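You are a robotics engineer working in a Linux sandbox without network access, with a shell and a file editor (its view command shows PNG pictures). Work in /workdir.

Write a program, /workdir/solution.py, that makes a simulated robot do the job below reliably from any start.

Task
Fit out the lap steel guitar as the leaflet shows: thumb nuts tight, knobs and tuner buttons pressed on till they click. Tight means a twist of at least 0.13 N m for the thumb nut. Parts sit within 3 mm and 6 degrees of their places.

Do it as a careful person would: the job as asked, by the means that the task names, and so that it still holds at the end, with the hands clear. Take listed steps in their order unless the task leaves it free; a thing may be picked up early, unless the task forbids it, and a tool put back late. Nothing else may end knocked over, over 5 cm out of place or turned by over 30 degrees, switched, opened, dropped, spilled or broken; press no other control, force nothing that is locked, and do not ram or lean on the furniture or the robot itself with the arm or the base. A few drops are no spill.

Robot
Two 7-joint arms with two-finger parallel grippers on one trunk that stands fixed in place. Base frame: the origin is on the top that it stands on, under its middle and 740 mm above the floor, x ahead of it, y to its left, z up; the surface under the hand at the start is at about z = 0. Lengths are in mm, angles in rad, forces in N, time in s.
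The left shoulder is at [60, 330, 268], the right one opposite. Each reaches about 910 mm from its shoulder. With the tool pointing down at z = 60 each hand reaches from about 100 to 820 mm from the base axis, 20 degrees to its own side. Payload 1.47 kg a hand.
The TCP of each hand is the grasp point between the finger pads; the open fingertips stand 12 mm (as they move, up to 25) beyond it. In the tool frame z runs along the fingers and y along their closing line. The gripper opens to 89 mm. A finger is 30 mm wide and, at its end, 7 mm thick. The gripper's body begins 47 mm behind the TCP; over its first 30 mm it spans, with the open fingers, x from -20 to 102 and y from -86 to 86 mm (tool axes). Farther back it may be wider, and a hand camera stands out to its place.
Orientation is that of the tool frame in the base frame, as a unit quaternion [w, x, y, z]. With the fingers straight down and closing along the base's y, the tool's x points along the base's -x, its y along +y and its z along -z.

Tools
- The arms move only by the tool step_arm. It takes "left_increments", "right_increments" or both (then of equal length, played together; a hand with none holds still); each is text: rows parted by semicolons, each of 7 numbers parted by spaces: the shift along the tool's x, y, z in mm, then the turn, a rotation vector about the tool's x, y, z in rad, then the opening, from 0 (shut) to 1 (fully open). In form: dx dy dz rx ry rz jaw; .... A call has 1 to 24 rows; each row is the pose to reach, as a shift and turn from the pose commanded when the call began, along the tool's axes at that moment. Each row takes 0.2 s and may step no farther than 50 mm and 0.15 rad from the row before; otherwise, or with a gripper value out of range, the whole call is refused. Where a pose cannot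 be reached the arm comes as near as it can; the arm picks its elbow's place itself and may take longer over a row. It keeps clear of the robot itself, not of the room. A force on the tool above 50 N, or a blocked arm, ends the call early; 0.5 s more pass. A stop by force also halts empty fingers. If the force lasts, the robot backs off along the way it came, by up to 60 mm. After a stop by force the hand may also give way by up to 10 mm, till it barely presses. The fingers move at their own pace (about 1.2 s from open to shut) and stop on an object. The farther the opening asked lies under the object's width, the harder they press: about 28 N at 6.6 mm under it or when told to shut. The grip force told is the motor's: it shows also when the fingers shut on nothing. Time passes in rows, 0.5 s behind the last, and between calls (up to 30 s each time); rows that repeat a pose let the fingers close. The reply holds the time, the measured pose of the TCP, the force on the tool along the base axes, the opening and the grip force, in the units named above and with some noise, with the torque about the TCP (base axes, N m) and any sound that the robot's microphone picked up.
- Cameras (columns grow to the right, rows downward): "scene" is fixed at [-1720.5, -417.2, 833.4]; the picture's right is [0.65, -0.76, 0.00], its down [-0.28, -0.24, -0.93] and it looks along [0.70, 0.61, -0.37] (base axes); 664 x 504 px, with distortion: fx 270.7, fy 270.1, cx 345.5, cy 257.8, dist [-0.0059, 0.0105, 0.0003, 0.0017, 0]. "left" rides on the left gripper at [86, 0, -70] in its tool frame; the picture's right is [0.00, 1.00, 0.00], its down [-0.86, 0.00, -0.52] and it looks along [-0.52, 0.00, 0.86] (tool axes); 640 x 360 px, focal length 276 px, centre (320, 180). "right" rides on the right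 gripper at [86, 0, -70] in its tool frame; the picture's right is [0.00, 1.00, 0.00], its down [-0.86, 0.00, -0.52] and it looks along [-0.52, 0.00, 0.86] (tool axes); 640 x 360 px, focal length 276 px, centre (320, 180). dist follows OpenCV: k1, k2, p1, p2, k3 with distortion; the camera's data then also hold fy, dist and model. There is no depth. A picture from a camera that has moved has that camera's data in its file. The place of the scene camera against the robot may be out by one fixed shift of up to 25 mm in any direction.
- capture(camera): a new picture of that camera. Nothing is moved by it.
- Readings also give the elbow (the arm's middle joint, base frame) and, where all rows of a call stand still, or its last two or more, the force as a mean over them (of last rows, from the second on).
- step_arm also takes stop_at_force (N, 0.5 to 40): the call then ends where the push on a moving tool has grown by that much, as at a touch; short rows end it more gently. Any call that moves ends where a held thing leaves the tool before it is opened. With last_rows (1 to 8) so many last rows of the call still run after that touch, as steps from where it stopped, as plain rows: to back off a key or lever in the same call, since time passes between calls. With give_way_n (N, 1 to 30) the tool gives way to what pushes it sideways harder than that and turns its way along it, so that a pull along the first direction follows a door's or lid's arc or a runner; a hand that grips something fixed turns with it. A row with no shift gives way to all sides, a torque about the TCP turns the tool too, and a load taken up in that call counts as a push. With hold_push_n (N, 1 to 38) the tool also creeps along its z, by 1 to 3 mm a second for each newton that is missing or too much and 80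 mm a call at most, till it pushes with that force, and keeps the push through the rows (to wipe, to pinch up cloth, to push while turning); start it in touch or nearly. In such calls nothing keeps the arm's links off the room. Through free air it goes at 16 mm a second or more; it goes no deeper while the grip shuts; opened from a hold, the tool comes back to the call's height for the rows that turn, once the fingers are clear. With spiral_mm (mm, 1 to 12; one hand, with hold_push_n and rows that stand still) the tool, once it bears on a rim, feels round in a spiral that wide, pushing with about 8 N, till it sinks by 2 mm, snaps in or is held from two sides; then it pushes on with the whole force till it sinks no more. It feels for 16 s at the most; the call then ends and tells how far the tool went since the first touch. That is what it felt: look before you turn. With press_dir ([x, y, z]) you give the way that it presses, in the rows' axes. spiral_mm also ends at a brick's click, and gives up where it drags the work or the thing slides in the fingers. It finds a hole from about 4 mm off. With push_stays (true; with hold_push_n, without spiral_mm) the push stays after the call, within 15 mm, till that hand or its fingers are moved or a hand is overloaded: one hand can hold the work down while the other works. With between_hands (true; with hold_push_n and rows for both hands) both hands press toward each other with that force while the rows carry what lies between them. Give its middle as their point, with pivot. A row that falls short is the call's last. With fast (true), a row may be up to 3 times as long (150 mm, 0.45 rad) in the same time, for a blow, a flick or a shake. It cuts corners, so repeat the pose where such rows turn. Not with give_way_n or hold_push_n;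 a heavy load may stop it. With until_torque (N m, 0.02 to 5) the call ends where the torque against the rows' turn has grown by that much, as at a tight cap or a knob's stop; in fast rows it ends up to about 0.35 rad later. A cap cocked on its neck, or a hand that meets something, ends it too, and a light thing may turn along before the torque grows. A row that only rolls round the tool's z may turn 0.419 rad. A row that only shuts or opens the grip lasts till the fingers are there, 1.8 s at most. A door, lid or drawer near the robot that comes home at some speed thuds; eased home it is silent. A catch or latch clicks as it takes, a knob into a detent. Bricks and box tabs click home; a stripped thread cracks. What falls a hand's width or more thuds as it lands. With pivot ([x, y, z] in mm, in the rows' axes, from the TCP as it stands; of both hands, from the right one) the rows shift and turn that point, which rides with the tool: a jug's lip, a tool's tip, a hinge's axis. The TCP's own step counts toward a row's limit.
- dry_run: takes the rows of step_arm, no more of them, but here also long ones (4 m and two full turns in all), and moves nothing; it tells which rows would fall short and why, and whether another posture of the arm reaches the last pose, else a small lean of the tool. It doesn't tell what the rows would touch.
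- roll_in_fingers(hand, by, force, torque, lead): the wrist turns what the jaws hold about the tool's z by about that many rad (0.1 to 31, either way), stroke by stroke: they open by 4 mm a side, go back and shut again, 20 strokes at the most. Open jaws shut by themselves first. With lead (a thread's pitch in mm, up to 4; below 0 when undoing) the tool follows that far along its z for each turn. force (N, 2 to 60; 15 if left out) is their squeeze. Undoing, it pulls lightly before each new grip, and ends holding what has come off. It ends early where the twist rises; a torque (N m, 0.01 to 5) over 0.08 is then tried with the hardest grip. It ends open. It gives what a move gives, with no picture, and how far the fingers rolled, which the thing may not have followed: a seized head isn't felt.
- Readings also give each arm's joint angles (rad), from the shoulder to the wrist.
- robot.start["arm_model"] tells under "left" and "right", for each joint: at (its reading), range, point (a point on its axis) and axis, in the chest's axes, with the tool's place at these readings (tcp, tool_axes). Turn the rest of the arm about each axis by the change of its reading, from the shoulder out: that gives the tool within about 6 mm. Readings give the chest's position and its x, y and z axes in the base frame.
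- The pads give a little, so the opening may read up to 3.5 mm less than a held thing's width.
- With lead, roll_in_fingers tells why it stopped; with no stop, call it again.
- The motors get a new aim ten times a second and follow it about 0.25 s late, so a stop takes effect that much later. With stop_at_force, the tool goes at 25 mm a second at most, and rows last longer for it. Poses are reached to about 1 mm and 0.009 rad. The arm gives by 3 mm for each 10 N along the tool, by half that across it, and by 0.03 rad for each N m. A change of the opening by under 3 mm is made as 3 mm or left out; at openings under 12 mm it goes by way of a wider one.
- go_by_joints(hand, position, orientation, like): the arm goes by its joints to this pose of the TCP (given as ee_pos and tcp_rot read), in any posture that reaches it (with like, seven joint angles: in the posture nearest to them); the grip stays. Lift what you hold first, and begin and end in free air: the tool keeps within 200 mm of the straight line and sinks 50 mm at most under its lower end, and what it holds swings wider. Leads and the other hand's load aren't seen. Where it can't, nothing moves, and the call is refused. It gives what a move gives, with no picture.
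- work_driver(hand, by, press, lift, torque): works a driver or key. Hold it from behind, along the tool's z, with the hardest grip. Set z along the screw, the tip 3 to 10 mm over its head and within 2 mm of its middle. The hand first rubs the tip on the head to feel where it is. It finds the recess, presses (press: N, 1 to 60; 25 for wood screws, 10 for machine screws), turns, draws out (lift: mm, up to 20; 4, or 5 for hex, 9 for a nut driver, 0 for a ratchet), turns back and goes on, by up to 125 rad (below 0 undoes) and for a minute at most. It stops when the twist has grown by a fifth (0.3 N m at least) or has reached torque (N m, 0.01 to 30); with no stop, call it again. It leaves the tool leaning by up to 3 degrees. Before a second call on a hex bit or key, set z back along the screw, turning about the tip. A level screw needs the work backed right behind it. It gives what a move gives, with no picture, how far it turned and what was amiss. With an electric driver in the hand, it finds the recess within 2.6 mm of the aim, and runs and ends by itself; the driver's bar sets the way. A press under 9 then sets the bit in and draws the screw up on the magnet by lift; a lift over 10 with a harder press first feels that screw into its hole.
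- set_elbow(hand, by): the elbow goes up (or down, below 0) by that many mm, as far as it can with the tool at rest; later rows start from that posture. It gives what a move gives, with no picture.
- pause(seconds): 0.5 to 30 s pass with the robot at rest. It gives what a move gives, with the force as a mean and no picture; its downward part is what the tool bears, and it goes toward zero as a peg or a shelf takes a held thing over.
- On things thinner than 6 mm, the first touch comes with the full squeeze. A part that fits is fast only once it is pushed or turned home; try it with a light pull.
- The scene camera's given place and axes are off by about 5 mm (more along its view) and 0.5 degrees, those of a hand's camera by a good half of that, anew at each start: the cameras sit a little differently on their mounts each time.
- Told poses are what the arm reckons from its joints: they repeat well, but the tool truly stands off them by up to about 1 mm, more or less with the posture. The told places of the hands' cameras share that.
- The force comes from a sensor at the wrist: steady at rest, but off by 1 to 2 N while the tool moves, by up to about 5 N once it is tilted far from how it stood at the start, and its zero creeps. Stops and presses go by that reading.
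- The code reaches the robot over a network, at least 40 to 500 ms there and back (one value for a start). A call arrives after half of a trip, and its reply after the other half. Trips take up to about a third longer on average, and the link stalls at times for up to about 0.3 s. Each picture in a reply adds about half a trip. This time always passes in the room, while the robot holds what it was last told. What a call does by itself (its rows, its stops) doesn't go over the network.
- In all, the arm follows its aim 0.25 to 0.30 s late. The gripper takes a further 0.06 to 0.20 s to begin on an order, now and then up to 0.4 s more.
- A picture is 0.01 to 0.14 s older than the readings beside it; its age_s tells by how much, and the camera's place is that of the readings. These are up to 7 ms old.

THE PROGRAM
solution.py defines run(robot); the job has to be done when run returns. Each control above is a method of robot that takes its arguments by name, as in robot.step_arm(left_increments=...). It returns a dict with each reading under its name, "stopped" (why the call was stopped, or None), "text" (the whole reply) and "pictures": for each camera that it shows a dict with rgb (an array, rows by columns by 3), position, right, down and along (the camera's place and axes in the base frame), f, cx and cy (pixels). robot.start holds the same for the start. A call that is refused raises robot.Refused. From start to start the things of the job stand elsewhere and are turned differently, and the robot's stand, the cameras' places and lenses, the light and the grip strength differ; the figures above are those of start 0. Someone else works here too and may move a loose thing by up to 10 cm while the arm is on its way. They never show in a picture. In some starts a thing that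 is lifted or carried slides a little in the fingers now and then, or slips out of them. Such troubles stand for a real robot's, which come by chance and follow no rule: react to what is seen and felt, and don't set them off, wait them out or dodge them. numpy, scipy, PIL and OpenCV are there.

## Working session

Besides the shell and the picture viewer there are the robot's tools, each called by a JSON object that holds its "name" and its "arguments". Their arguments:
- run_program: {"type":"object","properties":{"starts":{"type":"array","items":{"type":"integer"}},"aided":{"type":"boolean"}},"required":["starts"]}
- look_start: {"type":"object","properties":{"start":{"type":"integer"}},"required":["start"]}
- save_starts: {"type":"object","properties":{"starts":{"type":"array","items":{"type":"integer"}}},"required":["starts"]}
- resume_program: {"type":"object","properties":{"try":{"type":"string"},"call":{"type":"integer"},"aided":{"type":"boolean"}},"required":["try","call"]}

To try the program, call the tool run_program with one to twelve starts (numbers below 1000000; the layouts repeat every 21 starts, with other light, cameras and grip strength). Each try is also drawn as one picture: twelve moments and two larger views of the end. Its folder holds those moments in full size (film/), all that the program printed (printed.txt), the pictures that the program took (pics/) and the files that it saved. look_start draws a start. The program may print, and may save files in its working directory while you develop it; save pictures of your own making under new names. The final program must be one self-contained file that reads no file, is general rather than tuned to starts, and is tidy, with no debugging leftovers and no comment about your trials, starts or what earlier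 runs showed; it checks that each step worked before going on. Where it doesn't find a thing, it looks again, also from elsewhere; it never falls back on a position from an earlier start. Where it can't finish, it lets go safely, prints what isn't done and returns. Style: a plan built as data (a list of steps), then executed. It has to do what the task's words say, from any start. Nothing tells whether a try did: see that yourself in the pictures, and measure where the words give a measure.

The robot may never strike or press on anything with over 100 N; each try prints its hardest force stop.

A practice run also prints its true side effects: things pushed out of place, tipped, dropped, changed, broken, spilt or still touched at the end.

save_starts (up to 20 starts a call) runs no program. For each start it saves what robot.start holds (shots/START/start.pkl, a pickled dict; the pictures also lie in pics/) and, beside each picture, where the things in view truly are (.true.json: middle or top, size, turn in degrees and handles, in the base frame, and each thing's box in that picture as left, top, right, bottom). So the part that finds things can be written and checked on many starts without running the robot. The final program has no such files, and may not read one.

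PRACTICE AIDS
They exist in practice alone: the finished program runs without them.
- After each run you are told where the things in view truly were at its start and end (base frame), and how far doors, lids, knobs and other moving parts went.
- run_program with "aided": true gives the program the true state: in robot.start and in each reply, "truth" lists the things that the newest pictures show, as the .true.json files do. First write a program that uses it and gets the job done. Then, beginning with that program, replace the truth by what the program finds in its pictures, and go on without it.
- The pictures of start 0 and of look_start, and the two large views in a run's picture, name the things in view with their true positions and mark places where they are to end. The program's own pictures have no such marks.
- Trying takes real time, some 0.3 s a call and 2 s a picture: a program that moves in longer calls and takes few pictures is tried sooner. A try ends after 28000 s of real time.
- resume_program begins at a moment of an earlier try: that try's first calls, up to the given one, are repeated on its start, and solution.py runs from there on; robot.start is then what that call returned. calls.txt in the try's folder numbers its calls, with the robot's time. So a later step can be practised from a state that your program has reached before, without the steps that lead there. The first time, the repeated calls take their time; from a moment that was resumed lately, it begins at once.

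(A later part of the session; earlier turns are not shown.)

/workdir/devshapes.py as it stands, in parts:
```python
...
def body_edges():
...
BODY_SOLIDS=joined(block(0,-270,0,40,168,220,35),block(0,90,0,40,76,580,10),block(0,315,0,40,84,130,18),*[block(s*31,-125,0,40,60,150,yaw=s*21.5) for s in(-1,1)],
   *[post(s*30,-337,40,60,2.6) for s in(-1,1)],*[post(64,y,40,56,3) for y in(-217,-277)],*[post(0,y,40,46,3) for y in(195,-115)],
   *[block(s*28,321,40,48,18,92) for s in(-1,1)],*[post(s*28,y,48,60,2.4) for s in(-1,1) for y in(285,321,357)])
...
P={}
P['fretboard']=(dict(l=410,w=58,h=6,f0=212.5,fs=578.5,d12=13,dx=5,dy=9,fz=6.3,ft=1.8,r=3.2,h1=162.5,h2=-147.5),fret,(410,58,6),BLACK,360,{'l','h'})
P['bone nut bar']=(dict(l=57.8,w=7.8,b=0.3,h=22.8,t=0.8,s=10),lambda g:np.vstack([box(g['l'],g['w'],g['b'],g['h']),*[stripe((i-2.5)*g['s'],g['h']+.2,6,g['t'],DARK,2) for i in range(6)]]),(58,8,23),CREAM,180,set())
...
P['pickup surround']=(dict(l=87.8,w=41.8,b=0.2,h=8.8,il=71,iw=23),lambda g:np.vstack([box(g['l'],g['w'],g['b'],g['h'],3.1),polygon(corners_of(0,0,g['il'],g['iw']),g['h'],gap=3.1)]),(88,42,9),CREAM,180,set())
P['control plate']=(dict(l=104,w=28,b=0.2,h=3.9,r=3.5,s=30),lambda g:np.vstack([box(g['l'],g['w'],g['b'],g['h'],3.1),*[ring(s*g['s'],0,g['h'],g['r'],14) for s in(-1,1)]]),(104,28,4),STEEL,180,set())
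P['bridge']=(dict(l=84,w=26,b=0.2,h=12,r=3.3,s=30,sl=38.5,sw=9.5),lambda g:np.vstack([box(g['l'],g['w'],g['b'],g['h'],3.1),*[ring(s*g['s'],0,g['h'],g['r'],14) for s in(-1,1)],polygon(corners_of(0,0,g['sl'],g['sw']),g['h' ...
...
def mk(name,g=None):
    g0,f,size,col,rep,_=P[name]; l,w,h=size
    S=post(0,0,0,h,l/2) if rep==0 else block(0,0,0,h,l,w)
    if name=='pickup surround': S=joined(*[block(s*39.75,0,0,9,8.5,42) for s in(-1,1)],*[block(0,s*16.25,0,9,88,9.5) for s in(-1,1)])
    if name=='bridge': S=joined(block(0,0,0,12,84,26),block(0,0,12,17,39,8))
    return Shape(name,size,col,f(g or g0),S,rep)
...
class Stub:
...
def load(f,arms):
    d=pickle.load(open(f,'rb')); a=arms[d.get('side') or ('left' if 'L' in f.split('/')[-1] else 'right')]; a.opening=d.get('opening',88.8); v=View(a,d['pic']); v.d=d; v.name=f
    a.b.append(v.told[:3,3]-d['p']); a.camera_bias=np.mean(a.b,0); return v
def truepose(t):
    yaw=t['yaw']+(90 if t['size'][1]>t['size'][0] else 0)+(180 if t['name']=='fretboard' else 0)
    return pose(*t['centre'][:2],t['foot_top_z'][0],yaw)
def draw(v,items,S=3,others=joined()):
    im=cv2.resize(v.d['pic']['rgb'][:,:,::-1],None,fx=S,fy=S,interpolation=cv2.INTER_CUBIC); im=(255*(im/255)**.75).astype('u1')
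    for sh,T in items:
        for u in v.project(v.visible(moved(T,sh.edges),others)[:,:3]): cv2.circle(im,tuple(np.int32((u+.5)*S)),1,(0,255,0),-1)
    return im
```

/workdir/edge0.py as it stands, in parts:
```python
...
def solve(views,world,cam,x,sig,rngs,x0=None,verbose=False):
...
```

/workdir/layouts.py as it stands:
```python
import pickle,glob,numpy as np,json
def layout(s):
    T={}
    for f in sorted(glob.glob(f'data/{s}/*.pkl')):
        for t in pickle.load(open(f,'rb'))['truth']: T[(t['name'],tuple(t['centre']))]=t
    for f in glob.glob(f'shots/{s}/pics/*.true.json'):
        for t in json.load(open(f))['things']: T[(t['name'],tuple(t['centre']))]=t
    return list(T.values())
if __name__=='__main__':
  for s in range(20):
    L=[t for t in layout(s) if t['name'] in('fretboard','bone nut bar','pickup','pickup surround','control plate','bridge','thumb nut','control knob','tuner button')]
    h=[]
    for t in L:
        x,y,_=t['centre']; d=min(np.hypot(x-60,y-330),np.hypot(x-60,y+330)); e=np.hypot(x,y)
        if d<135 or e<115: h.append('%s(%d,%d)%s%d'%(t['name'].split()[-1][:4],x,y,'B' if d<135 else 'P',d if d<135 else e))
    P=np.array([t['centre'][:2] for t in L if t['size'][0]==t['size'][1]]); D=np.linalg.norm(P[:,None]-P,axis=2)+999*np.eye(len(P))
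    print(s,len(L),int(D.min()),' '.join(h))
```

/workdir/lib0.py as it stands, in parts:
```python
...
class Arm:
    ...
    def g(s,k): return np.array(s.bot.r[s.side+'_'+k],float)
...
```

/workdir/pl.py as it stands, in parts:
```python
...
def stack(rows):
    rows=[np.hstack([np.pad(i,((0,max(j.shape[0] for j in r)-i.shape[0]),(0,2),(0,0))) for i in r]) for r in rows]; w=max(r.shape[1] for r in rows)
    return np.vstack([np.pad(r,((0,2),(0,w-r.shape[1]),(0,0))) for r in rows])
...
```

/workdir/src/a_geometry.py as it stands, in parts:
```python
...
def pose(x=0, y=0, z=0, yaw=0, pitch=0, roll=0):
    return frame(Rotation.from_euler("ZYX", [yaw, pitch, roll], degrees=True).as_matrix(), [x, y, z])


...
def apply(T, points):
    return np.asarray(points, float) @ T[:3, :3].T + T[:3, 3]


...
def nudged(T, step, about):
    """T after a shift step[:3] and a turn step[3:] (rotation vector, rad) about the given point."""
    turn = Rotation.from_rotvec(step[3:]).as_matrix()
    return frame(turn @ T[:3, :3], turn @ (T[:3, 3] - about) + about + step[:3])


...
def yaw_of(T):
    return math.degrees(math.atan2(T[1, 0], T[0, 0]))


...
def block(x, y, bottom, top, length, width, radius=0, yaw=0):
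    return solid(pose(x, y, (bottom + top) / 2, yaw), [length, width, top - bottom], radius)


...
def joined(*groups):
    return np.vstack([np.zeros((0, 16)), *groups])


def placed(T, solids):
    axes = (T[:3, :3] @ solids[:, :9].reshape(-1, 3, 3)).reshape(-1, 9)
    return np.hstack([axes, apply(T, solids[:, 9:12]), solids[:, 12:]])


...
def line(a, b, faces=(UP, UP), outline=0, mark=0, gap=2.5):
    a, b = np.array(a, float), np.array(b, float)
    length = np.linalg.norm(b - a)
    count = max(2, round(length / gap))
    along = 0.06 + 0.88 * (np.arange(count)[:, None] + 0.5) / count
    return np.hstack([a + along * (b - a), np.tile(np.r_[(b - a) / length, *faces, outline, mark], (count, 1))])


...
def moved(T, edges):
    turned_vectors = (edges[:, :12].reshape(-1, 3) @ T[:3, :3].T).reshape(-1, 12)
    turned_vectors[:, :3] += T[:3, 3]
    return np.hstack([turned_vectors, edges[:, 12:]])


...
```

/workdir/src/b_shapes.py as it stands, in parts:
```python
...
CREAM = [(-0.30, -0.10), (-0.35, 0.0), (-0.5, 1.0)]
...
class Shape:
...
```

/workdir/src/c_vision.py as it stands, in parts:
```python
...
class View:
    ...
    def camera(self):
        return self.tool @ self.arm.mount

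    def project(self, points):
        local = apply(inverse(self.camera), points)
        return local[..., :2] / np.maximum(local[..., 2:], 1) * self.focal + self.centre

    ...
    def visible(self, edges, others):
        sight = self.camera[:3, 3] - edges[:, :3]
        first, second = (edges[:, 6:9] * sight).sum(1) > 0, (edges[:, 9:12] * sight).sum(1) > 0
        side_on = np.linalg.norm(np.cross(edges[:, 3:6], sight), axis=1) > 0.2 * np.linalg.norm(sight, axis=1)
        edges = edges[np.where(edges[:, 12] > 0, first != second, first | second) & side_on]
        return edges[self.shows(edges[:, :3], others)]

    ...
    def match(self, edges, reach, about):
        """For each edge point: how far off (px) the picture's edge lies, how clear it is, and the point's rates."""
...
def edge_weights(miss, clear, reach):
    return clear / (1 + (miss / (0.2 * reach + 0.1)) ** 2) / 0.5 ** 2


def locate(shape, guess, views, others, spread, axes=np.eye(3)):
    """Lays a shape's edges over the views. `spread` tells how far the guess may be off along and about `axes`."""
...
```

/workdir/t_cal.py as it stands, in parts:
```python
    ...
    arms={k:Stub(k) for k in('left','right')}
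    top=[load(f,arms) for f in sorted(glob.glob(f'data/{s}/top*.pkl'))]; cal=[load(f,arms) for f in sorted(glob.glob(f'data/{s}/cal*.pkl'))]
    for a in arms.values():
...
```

```bash
cd /workdir; cat > t_fit.py <<'E'
from devshapes import *
import sys
from layouts import layout
CAL=pickle.load(open('cal.pkl','rb'))
def arms_of(s):
    arms={k:Stub(k) for k in('left','right')}
    return arms
def views_of(s,files):
    arms=arms_of(s); V=[load(f,arms) for f in files]
    for k,a in arms.items(): a.mount,a.camera_bias,a.table_colour=CAL[s][1][k]
    return V
def shapefit(groups,edges_of,g,fixed,size,n=(2,2,1.5,1.5,1.5,1.5),gs=1.):
    # groups: [T,[views],others]; per-view translation noise 0.3
    K=[k for k in g if k not in fixed]; g=dict(g); g0=dict(g)
    for reach in n:
        E=edges_of(g); dE=[(edges_of({**g,k:g[k]+1e-4})[:,:3]-E[:,:3])/1e-4 for k in K]; H=np.eye(len(K))/gs**2; b=-np.array([g[k]-g0[k] for k in K])/gs**2; res=[]
        sh=Shape('',size,CREAM,E,block(0,0,0,size[2],*size[:2]))
        for G in groups:
            T,V,O=G; m=len(K)+6; N=m+3*len(V); Hg=np.diag(np.r_[np.zeros(len(K)),[1/9,1/9,1/.1**2,1e8,1e8,100],np.ones(3*len(V))/.25**2]); bg=np.zeros(N)
            for i,v in enumerate(V):
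                W=np.hstack([moved(T,E),np.arange(len(E))[:,None]]); W=v.visible(W,O)
                if len(W)<10: continue
                idx=W[:,14].astype(int); miss,clear,rates=v.match(W[:,:14],reach,T[:3,3]); w=edge_weights(miss,clear,reach*1.5); res.append(np.abs(miss[clear>.5]))
                J=np.zeros((len(W),N)); J[:,:len(K)]=np.stack([((d[idx]@T[:3,:3].T)*rates[:,:3]).sum(1) for d in dE],1); J[:,len(K):m]=rates; J[:,m+3*i:m+3*i+3]=rates[:,:3]
                Hg+=J.T@(w[:,None]*J); bg+=J.T@(w*miss)
            k=len(K); X=np.linalg.inv(Hg[k:,k:]); H+=Hg[:k,:k]-Hg[:k,k:]@X@Hg[k:,:k]; b+=bg[:k]-Hg[:k,k:]@X@bg[k:]
            G[0]=nudged(T,(X@bg[k:])[:6],T[:3,3])
        d=np.linalg.solve(H,b)
        for k,x in zip(K,d): g[k]+=x
    print('  median',np.median(np.concatenate(res)).round(3),len(np.concatenate(res)),{k:round(float(x),2) for k,x in g.items()}); return g
if __name__=='__main__':
  sets=[(0,sorted(glob.glob(f'runs/{r}_start0/*[a-z]0.pkl')+glob.glob(f'runs/{r}_start0/*[a-z]1.pkl')+glob.glob(f'runs/{r}_start0/*[a-z]4.pkl')+glob.glob(f'runs/{r}_start0/f[01].pkl'))) for r in('011','012','020')]+[(s,sorted(glob.glob(f'data/{s}/cal*.pkl'))) for s in(1,2,4,5,9,10,12)]
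  VS=[(s,views_of(s,f)) for s,f in sets]; G={}
  for name in P:
    sh=mk(name); groups=[]
    for s,V in VS:
        D={}
        for v in V:
            for t in v.d['truth']:
                if t['name']==name and t['tilt']==0 and t['foot_top_z'][0]==(12 if name in('fretboard','control plate') else 0): D.setdefault(tuple(t['centre']),(t,[]))[1].append(v)
        for t,vs in D.values():
            T=truepose(t); O=placed(CAL[s][0],BODY_SOLIDS); vs=[v for v in vs if np.linalg.norm(v.camera[:3,3]-T[:3,3])<(330 if name=='fretboard' else 260) and locate(sh,T,[v],O,[.7,.7,.02,.01,.01,.5]).score>.3]
            if vs: groups.append([locate(sh,T,vs,O,[.7,.7,.02,.01,.01,.5]).pose,vs,O])
    print(name,len(groups),sum(len(g[1]) for g in groups))
    G[name]=shapefit(groups,P[name][1],P[name][0],P[name][5],P[name][2],gs=.5)
  pickle.dump(G,open('shapes.pkl','wb'))
E
timeout 550 python t_fit.py
```

```text
fretboard 9 31
  median 0.243 7476 {'l': 410.0, 'w': 57.98, 'h': 6.0, 'f0': 212.29, 'fs': 578.27, 'd12': 12.74, 'dx': 4.67, 'dy': 10.07, 'fz': 6.0, 'ft': 2.71, 'r': 2.84, 'h1': 162.26, 'h2': -147.9}
bone nut bar 2 5
  median 0.192 370 {'l': 57.7, 'w': 7.94, 'b': 0.49, 'h': 22.72, 't': 1.29, 's': 9.6}
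pickup 3 8
  median 0.354 902 {'l': 68.93, 'w': 21.11, 'b': 0.83, 'h': 28.2, 'r': 2.66, 's': 9.96, 'p': 29.37}
pickup surround 5 15
  median 0.406 1762 {'l': 87.7, 'w': 41.53, 'b': 0.77, 'h': 8.86, 'il': 71.24, 'iw': 23.41}
control plate 4 6
  median 0.415 549 {'l': 103.69, 'w': 27.65, 'b': 0.39, 'h': 3.89, 'r': 3.35, 's': 29.95}
bridge 4 7
  median 0.437 638 {'l': 83.43, 'w': 25.66, 'b': -0.04, 'h': 11.99, 'r': 3.08, 's': 29.99, 'sl': 38.43, 'sw': 9.74}
thumb nut 8 15
  median 0.284 1071 {'r': 9.09, 'b': 0.72, 'z1': 12.37, 'rt': 8.51, 'h': 13.94, 'hole': 2.53}
control knob 6 22
  median 0.36 1453 {'r0': 11.43, 'b': 0.1, 'r1': 11.56, 'z1': 14.35, 'rt': 9.99, 'h': 17.93}
tuner button 12 30
  median 0.257 2017 {'r0': 7.49, 'r': 8.05, 'z0': 4.01, 'z1': 15.03, 'rt': 6.05, 'h': 19.0}
```

```bash
cd /workdir; cat > t.py <<'E'
from t_fit import *
from pl import stack
G=pickle.load(open('shapes.pkl','rb'))
def one(f,name,size=150,S=3):
    v=views_of(0,[f])[0]; t=min([t for t in v.d['truth'] if t['name']==name],key=lambda t:np.linalg.norm(np.array(t['centre'])-v.d['p']))
    sh=mk(name,G[name]); L=locate(sh,truepose(t),[v],joined(),[1.5,1.5,.1,.01,.01,1]); print(name,L.pose[:3,3],round(yaw_of(L.pose),1),t['centre'],t['yaw'],'%.2f %.2f %.2f'%(L.fit,L.share,L.colour))
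    im=draw(v,[(sh,L.pose)],S); u=(v.project(apply(L.pose,sh.middle))*S).astype(int); h=size*S//2; im=np.pad(im,((h,h),(h,h),(0,0)))
    return im[u[1]:u[1]+2*h,u[0]+h//3:u[0]+2*h-h//3] if not sh.round else im[u[1]:u[1]+2*h,u[0]:u[0]+2*h]
a='runs/012_start0/';b='runs/020_start0/'
cv2.imwrite('v/a.png',stack([[one(a+'bar1.pkl','bone nut bar',180,2.5.__int__()+0),one(a+'pick1.pkl','pickup',180,2),one(a+'sur1.pkl','pickup surround',180,2),one(b+'plate1.pkl','control plate',180,2),one(a+'bri0.pkl','bridge',180,2)],
 [one(a+'but0.pkl','tuner button',56,5),one(a+'but1.pkl','tuner button',56,5),one(b+'knob0.pkl','control knob',56,5),one(b+'nut1.pkl','thumb nut',56,5)],[one(b+'nut0.pkl','pickup',200,3),one(b+'nut0.pkl','pickup surround',200,3),one('runs/011_start0/f1.pkl','fretboard',200,3)]]))
E
python t.py
```

```text
bone nut bar [127.94  49.32   0.02] 107.6 [128.0, 49.0, 12.0] 18.0 0.83 0.65 0.40
pickup [245.82 -41.16   0.03] 82.0 [245.0, -41.0, 15.0] -8.0 0.83 0.84 0.86
pickup surround [ 226.2  -164.83    0.  ] 96.1 [226.0, -165.0, 5.0] 6.0 0.77 0.85 1.00
control plate [ 117.13 -141.7    12.  ] -65.8 [117.0, -142.0, 14.0] -66.0 0.80 0.75 0.96
bridge [ 259.79 -268.85   -0.04] 90.7 [259.0, -269.0, 9.0] 1.0 0.73 0.88 0.84
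tuner button [192.85 184.69   0.  ] -96.0 [193.0, 185.0, 10.0] -96.0 0.66 0.98 0.63
tuner button [192.93 185.3   -0.01] -97.0 [193.0, 185.0, 10.0] -97.0 0.82 0.71 0.36
control knob [172.36  26.11  -0.01] -95.0 [172.0, 26.0, 9.0] -95.0 0.79 0.96 0.69
thumb nut [ 189.1  -100.11    0.01] -81.0 [189.0, -100.0, 7.0] -81.0 0.86 0.71 0.58
pickup [245.9  -41.51   0.02] 82.4 [246.0, -41.0, 15.0] -8.0 0.74 1.00 0.16
pickup surround [ 226.33 -164.84   -0.07] 96.4 [226.0, -165.0, 5.0] 6.0 0.80 1.00 0.93
fretboard [259.94 234.46  11.87] 90.1 [260.0, 235.0, 15.0] -90.0 0.68 0.34 0.53
```

View /workdir/v/a.png

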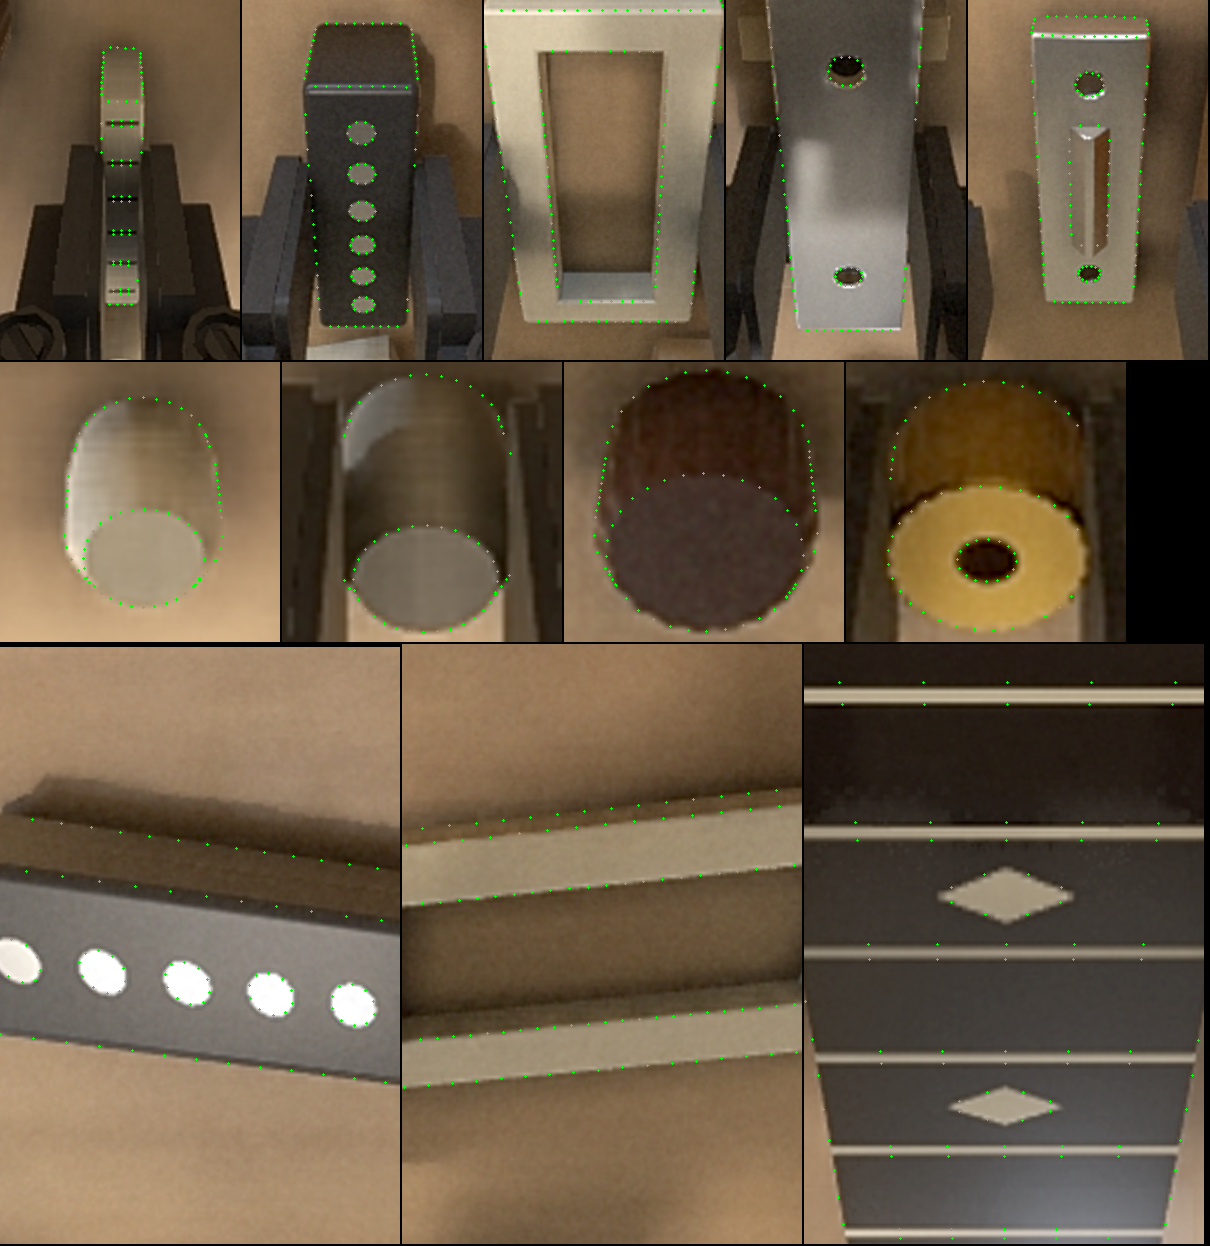

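```bash
cd /workdir; cat > t.py <<'E'
from t_fit import *
half=np.array([(0,-379.5),(45,-379.5),(58,-377.5),(70,-371),(79,-360),(83,-345),(83.5,-320),(83.5,-230),(83,-205),(81,-180),(75,-155),(66,-130),(55,-105),(45,-80),(39,-55),(37,-30),(36.5,0),(35,110),(34,215),(35,232),(38.5,250),(41,268),(41.5,285),(41.5,355),(40,367),(35,376),(25,379.5),(0,379.5)],float)
t=np.gradient(half,axis=0); n=t[:,::-1]*[1,-1]; n/=np.linalg.norm(n,axis=1,keepdims=True)
g={f'k{i}':0. for i in range(1,len(half)-1)}; g.update(zt=38.5,zb=1.5)
def H(g): return half+n*np.array([0]+[g[f'k{i}'] for i in range(1,len(half)-1)]+[0])[:,None]
BE=body_edges()
def oe(g):
    h=H(g); c=np.vstack([h[1:-1],h[1:-1][::-1]*[-1,1]]); c0=np.vstack([half[1:-1],half[1:-1][::-1]*[-1,1]]); E=[]
    for a,b,a0,b0 in zip(c,np.roll(c,-1,0),c0,np.roll(c0,-1,0)):
        nn=np.array([b[1]-a[1],a[0]-b[0],0]); k=max(3,round(np.linalg.norm(b0-a0)/6)); E+=[line([*a,z],[*b,z],(nn,s*UP),outline=1,gap=np.linalg.norm(b-a)/k) for z,s in((g['zt'],1),(g['zb'],-1))]
    return np.vstack([BE]+E)
groups=[]
for s in(0,1,2,4,5,9,10,12):
    V=views_of(s,sorted(glob.glob(f'data/{s}/*.pkl'))); O=joined(*[placed(truepose(t),mk(t['name']).solids) for t in __import__('layouts').layout(s) if t['name'] in P])
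    groups.append([CAL[s][0],V,O])
g=shapefit(groups,oe,g,(),(168,760,40),n=(4,3,3,2,2,1.5,1.5),gs=2)
print([tuple(map(float,p)) for p in H(g).round(1)])
B=Shape('body',(168,760,40),MAHOGANY,oe(g),BODY_SOLIDS,360); T,V,O=groups[0]
cv2.imwrite('v/a.png',np.vstack([np.hstack([draw(V[i],[(B,T)],1,O) for i in r]) for r in((0,3),(5,8))]))
E
python t.py
```

```text
  median 0.321 35809 {'k1': 0.61, 'k2': 1.6, 'k3': 1.67, 'k4': 1.88, 'k5': 1.2, 'k6': 0.47, 'k7': 0.41, 'k8': 1.04, 'k9': -0.94, 'k10': -3.1, 'k11': -2.74, 'k12': -0.61, 'k13': 0.69, 'k14': -0.54, 'k15': -0.35, 'k16': -0.16, 'k17': 0.38, 'k18': 0.28, 'k19': -0.6, 'k20': -1.26, 'k21': 0.31, 'k22': 2.7, 'k23': 1.21, 'k24': 0.33, 'k25': 2.67, 'k26': -0.01, 'zt': 39.51, 'zb': 0.03}
[(0.0, -379.5), (45.0, -380.1), (58.5, -379.0), (71.1, -372.3), (80.7, -360.8), (84.2, -345.1), (84.0, -320.0), (83.9, -230.0), (84.0, -204.9), (80.1, -180.1), (72.0, -155.9), (63.5, -131.0), (54.4, -105.2), (45.7, -79.8), (38.5, -55.1), (36.6, -30.0), (36.3, -0.0), (35.4, 110.0), (34.3, 215.0), (34.4, 232.1), (37.3, 250.2), (41.3, 268.0), (44.2, 285.0), (42.7, 355.0), (40.3, 367.1), (36.7, 378.0), (25.0, 379.5), (0.0, 379.5)]
```

View /workdir/v/a.png

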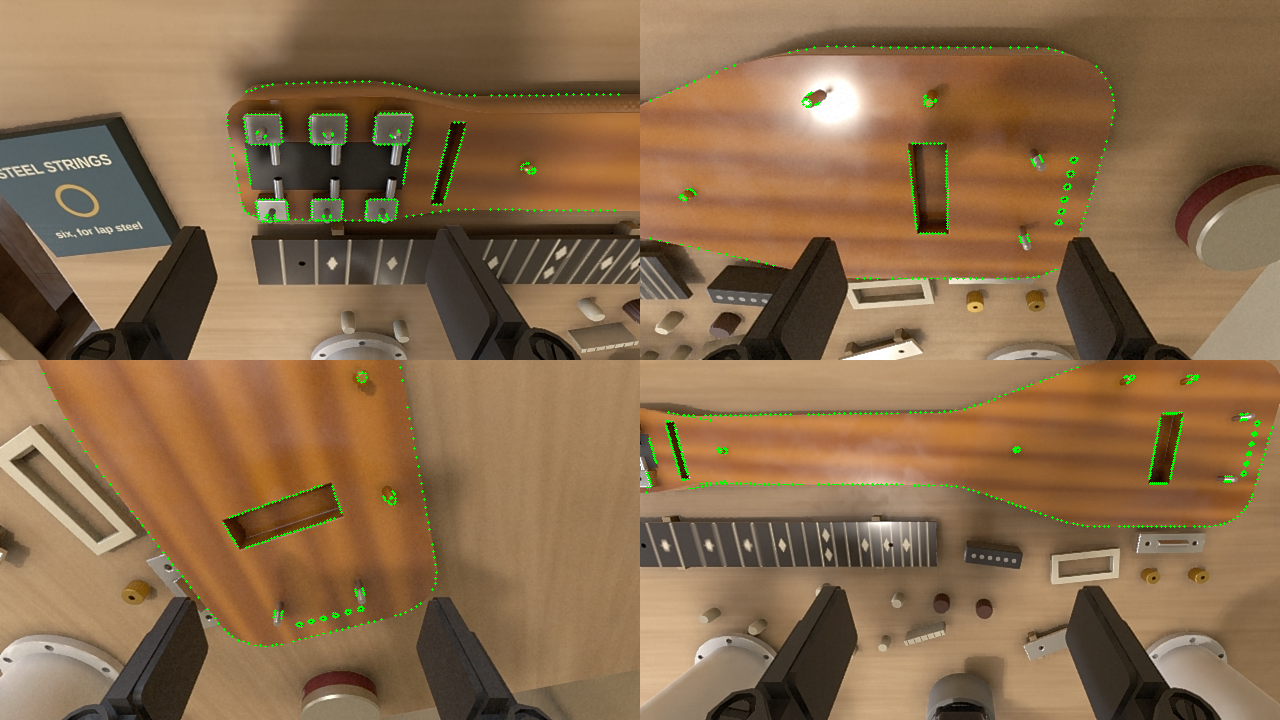

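```bash
cd /workdir; sed -i 's/^half=np.array.*/half=np.array([(0,-380),(48,-380),(60,-378.5),(71,-372.5),(80,-362),(84,-347),(84,-208),(82.5,-192),(79,-176),(63.5,-131),(45.7,-80),(40.5,-63),(37.5,-47),(36.6,-30),(35.4,110),(34.2,230),(36,245),(41.5,268),(44,283),(44,320),(44,355),(42.5,368),(37,377),(27,380),(0,380)],float)/; s/zt=38.5,zb=1.5/zt=39.5,zb=0./' t.py; python t.py
```

```text
  median 0.315 36249 {'k1': 0.14, 'k2': -0.09, 'k3': -0.23, 'k4': 0.07, 'k5': 0.05, 'k6': -0.08, 'k7': -0.23, 'k8': -0.17, 'k9': -0.02, 'k10': -0.0, 'k11': 0.09, 'k12': 0.18, 'k13': 0.03, 'k14': -0.03, 'k15': -0.03, 'k16': 0.25, 'k17': -0.24, 'k18': -0.02, 'k19': -0.29, 'k20': -1.53, 'k21': -0.06, 'k22': 0.58, 'k23': -0.5, 'zt': 39.47, 'zb': 0.04}
[(0.0, -380.0), (48.0, -380.1), (60.0, -378.4), (70.9, -372.3), (80.1, -362.0), (84.1, -347.0), (83.9, -208.0), (82.3, -192.0), (78.8, -176.1), (63.5, -131.0), (45.7, -80.0), (40.6, -63.0), (37.7, -47.0), (36.6, -30.0), (35.4, 110.0), (34.2, 230.0), (36.2, 245.0), (41.3, 268.0), (44.0, 283.0), (43.7, 320.0), (42.5, 355.0), (42.4, 368.0), (37.4, 377.5), (27.0, 379.5), (0.0, 380.0)]
```

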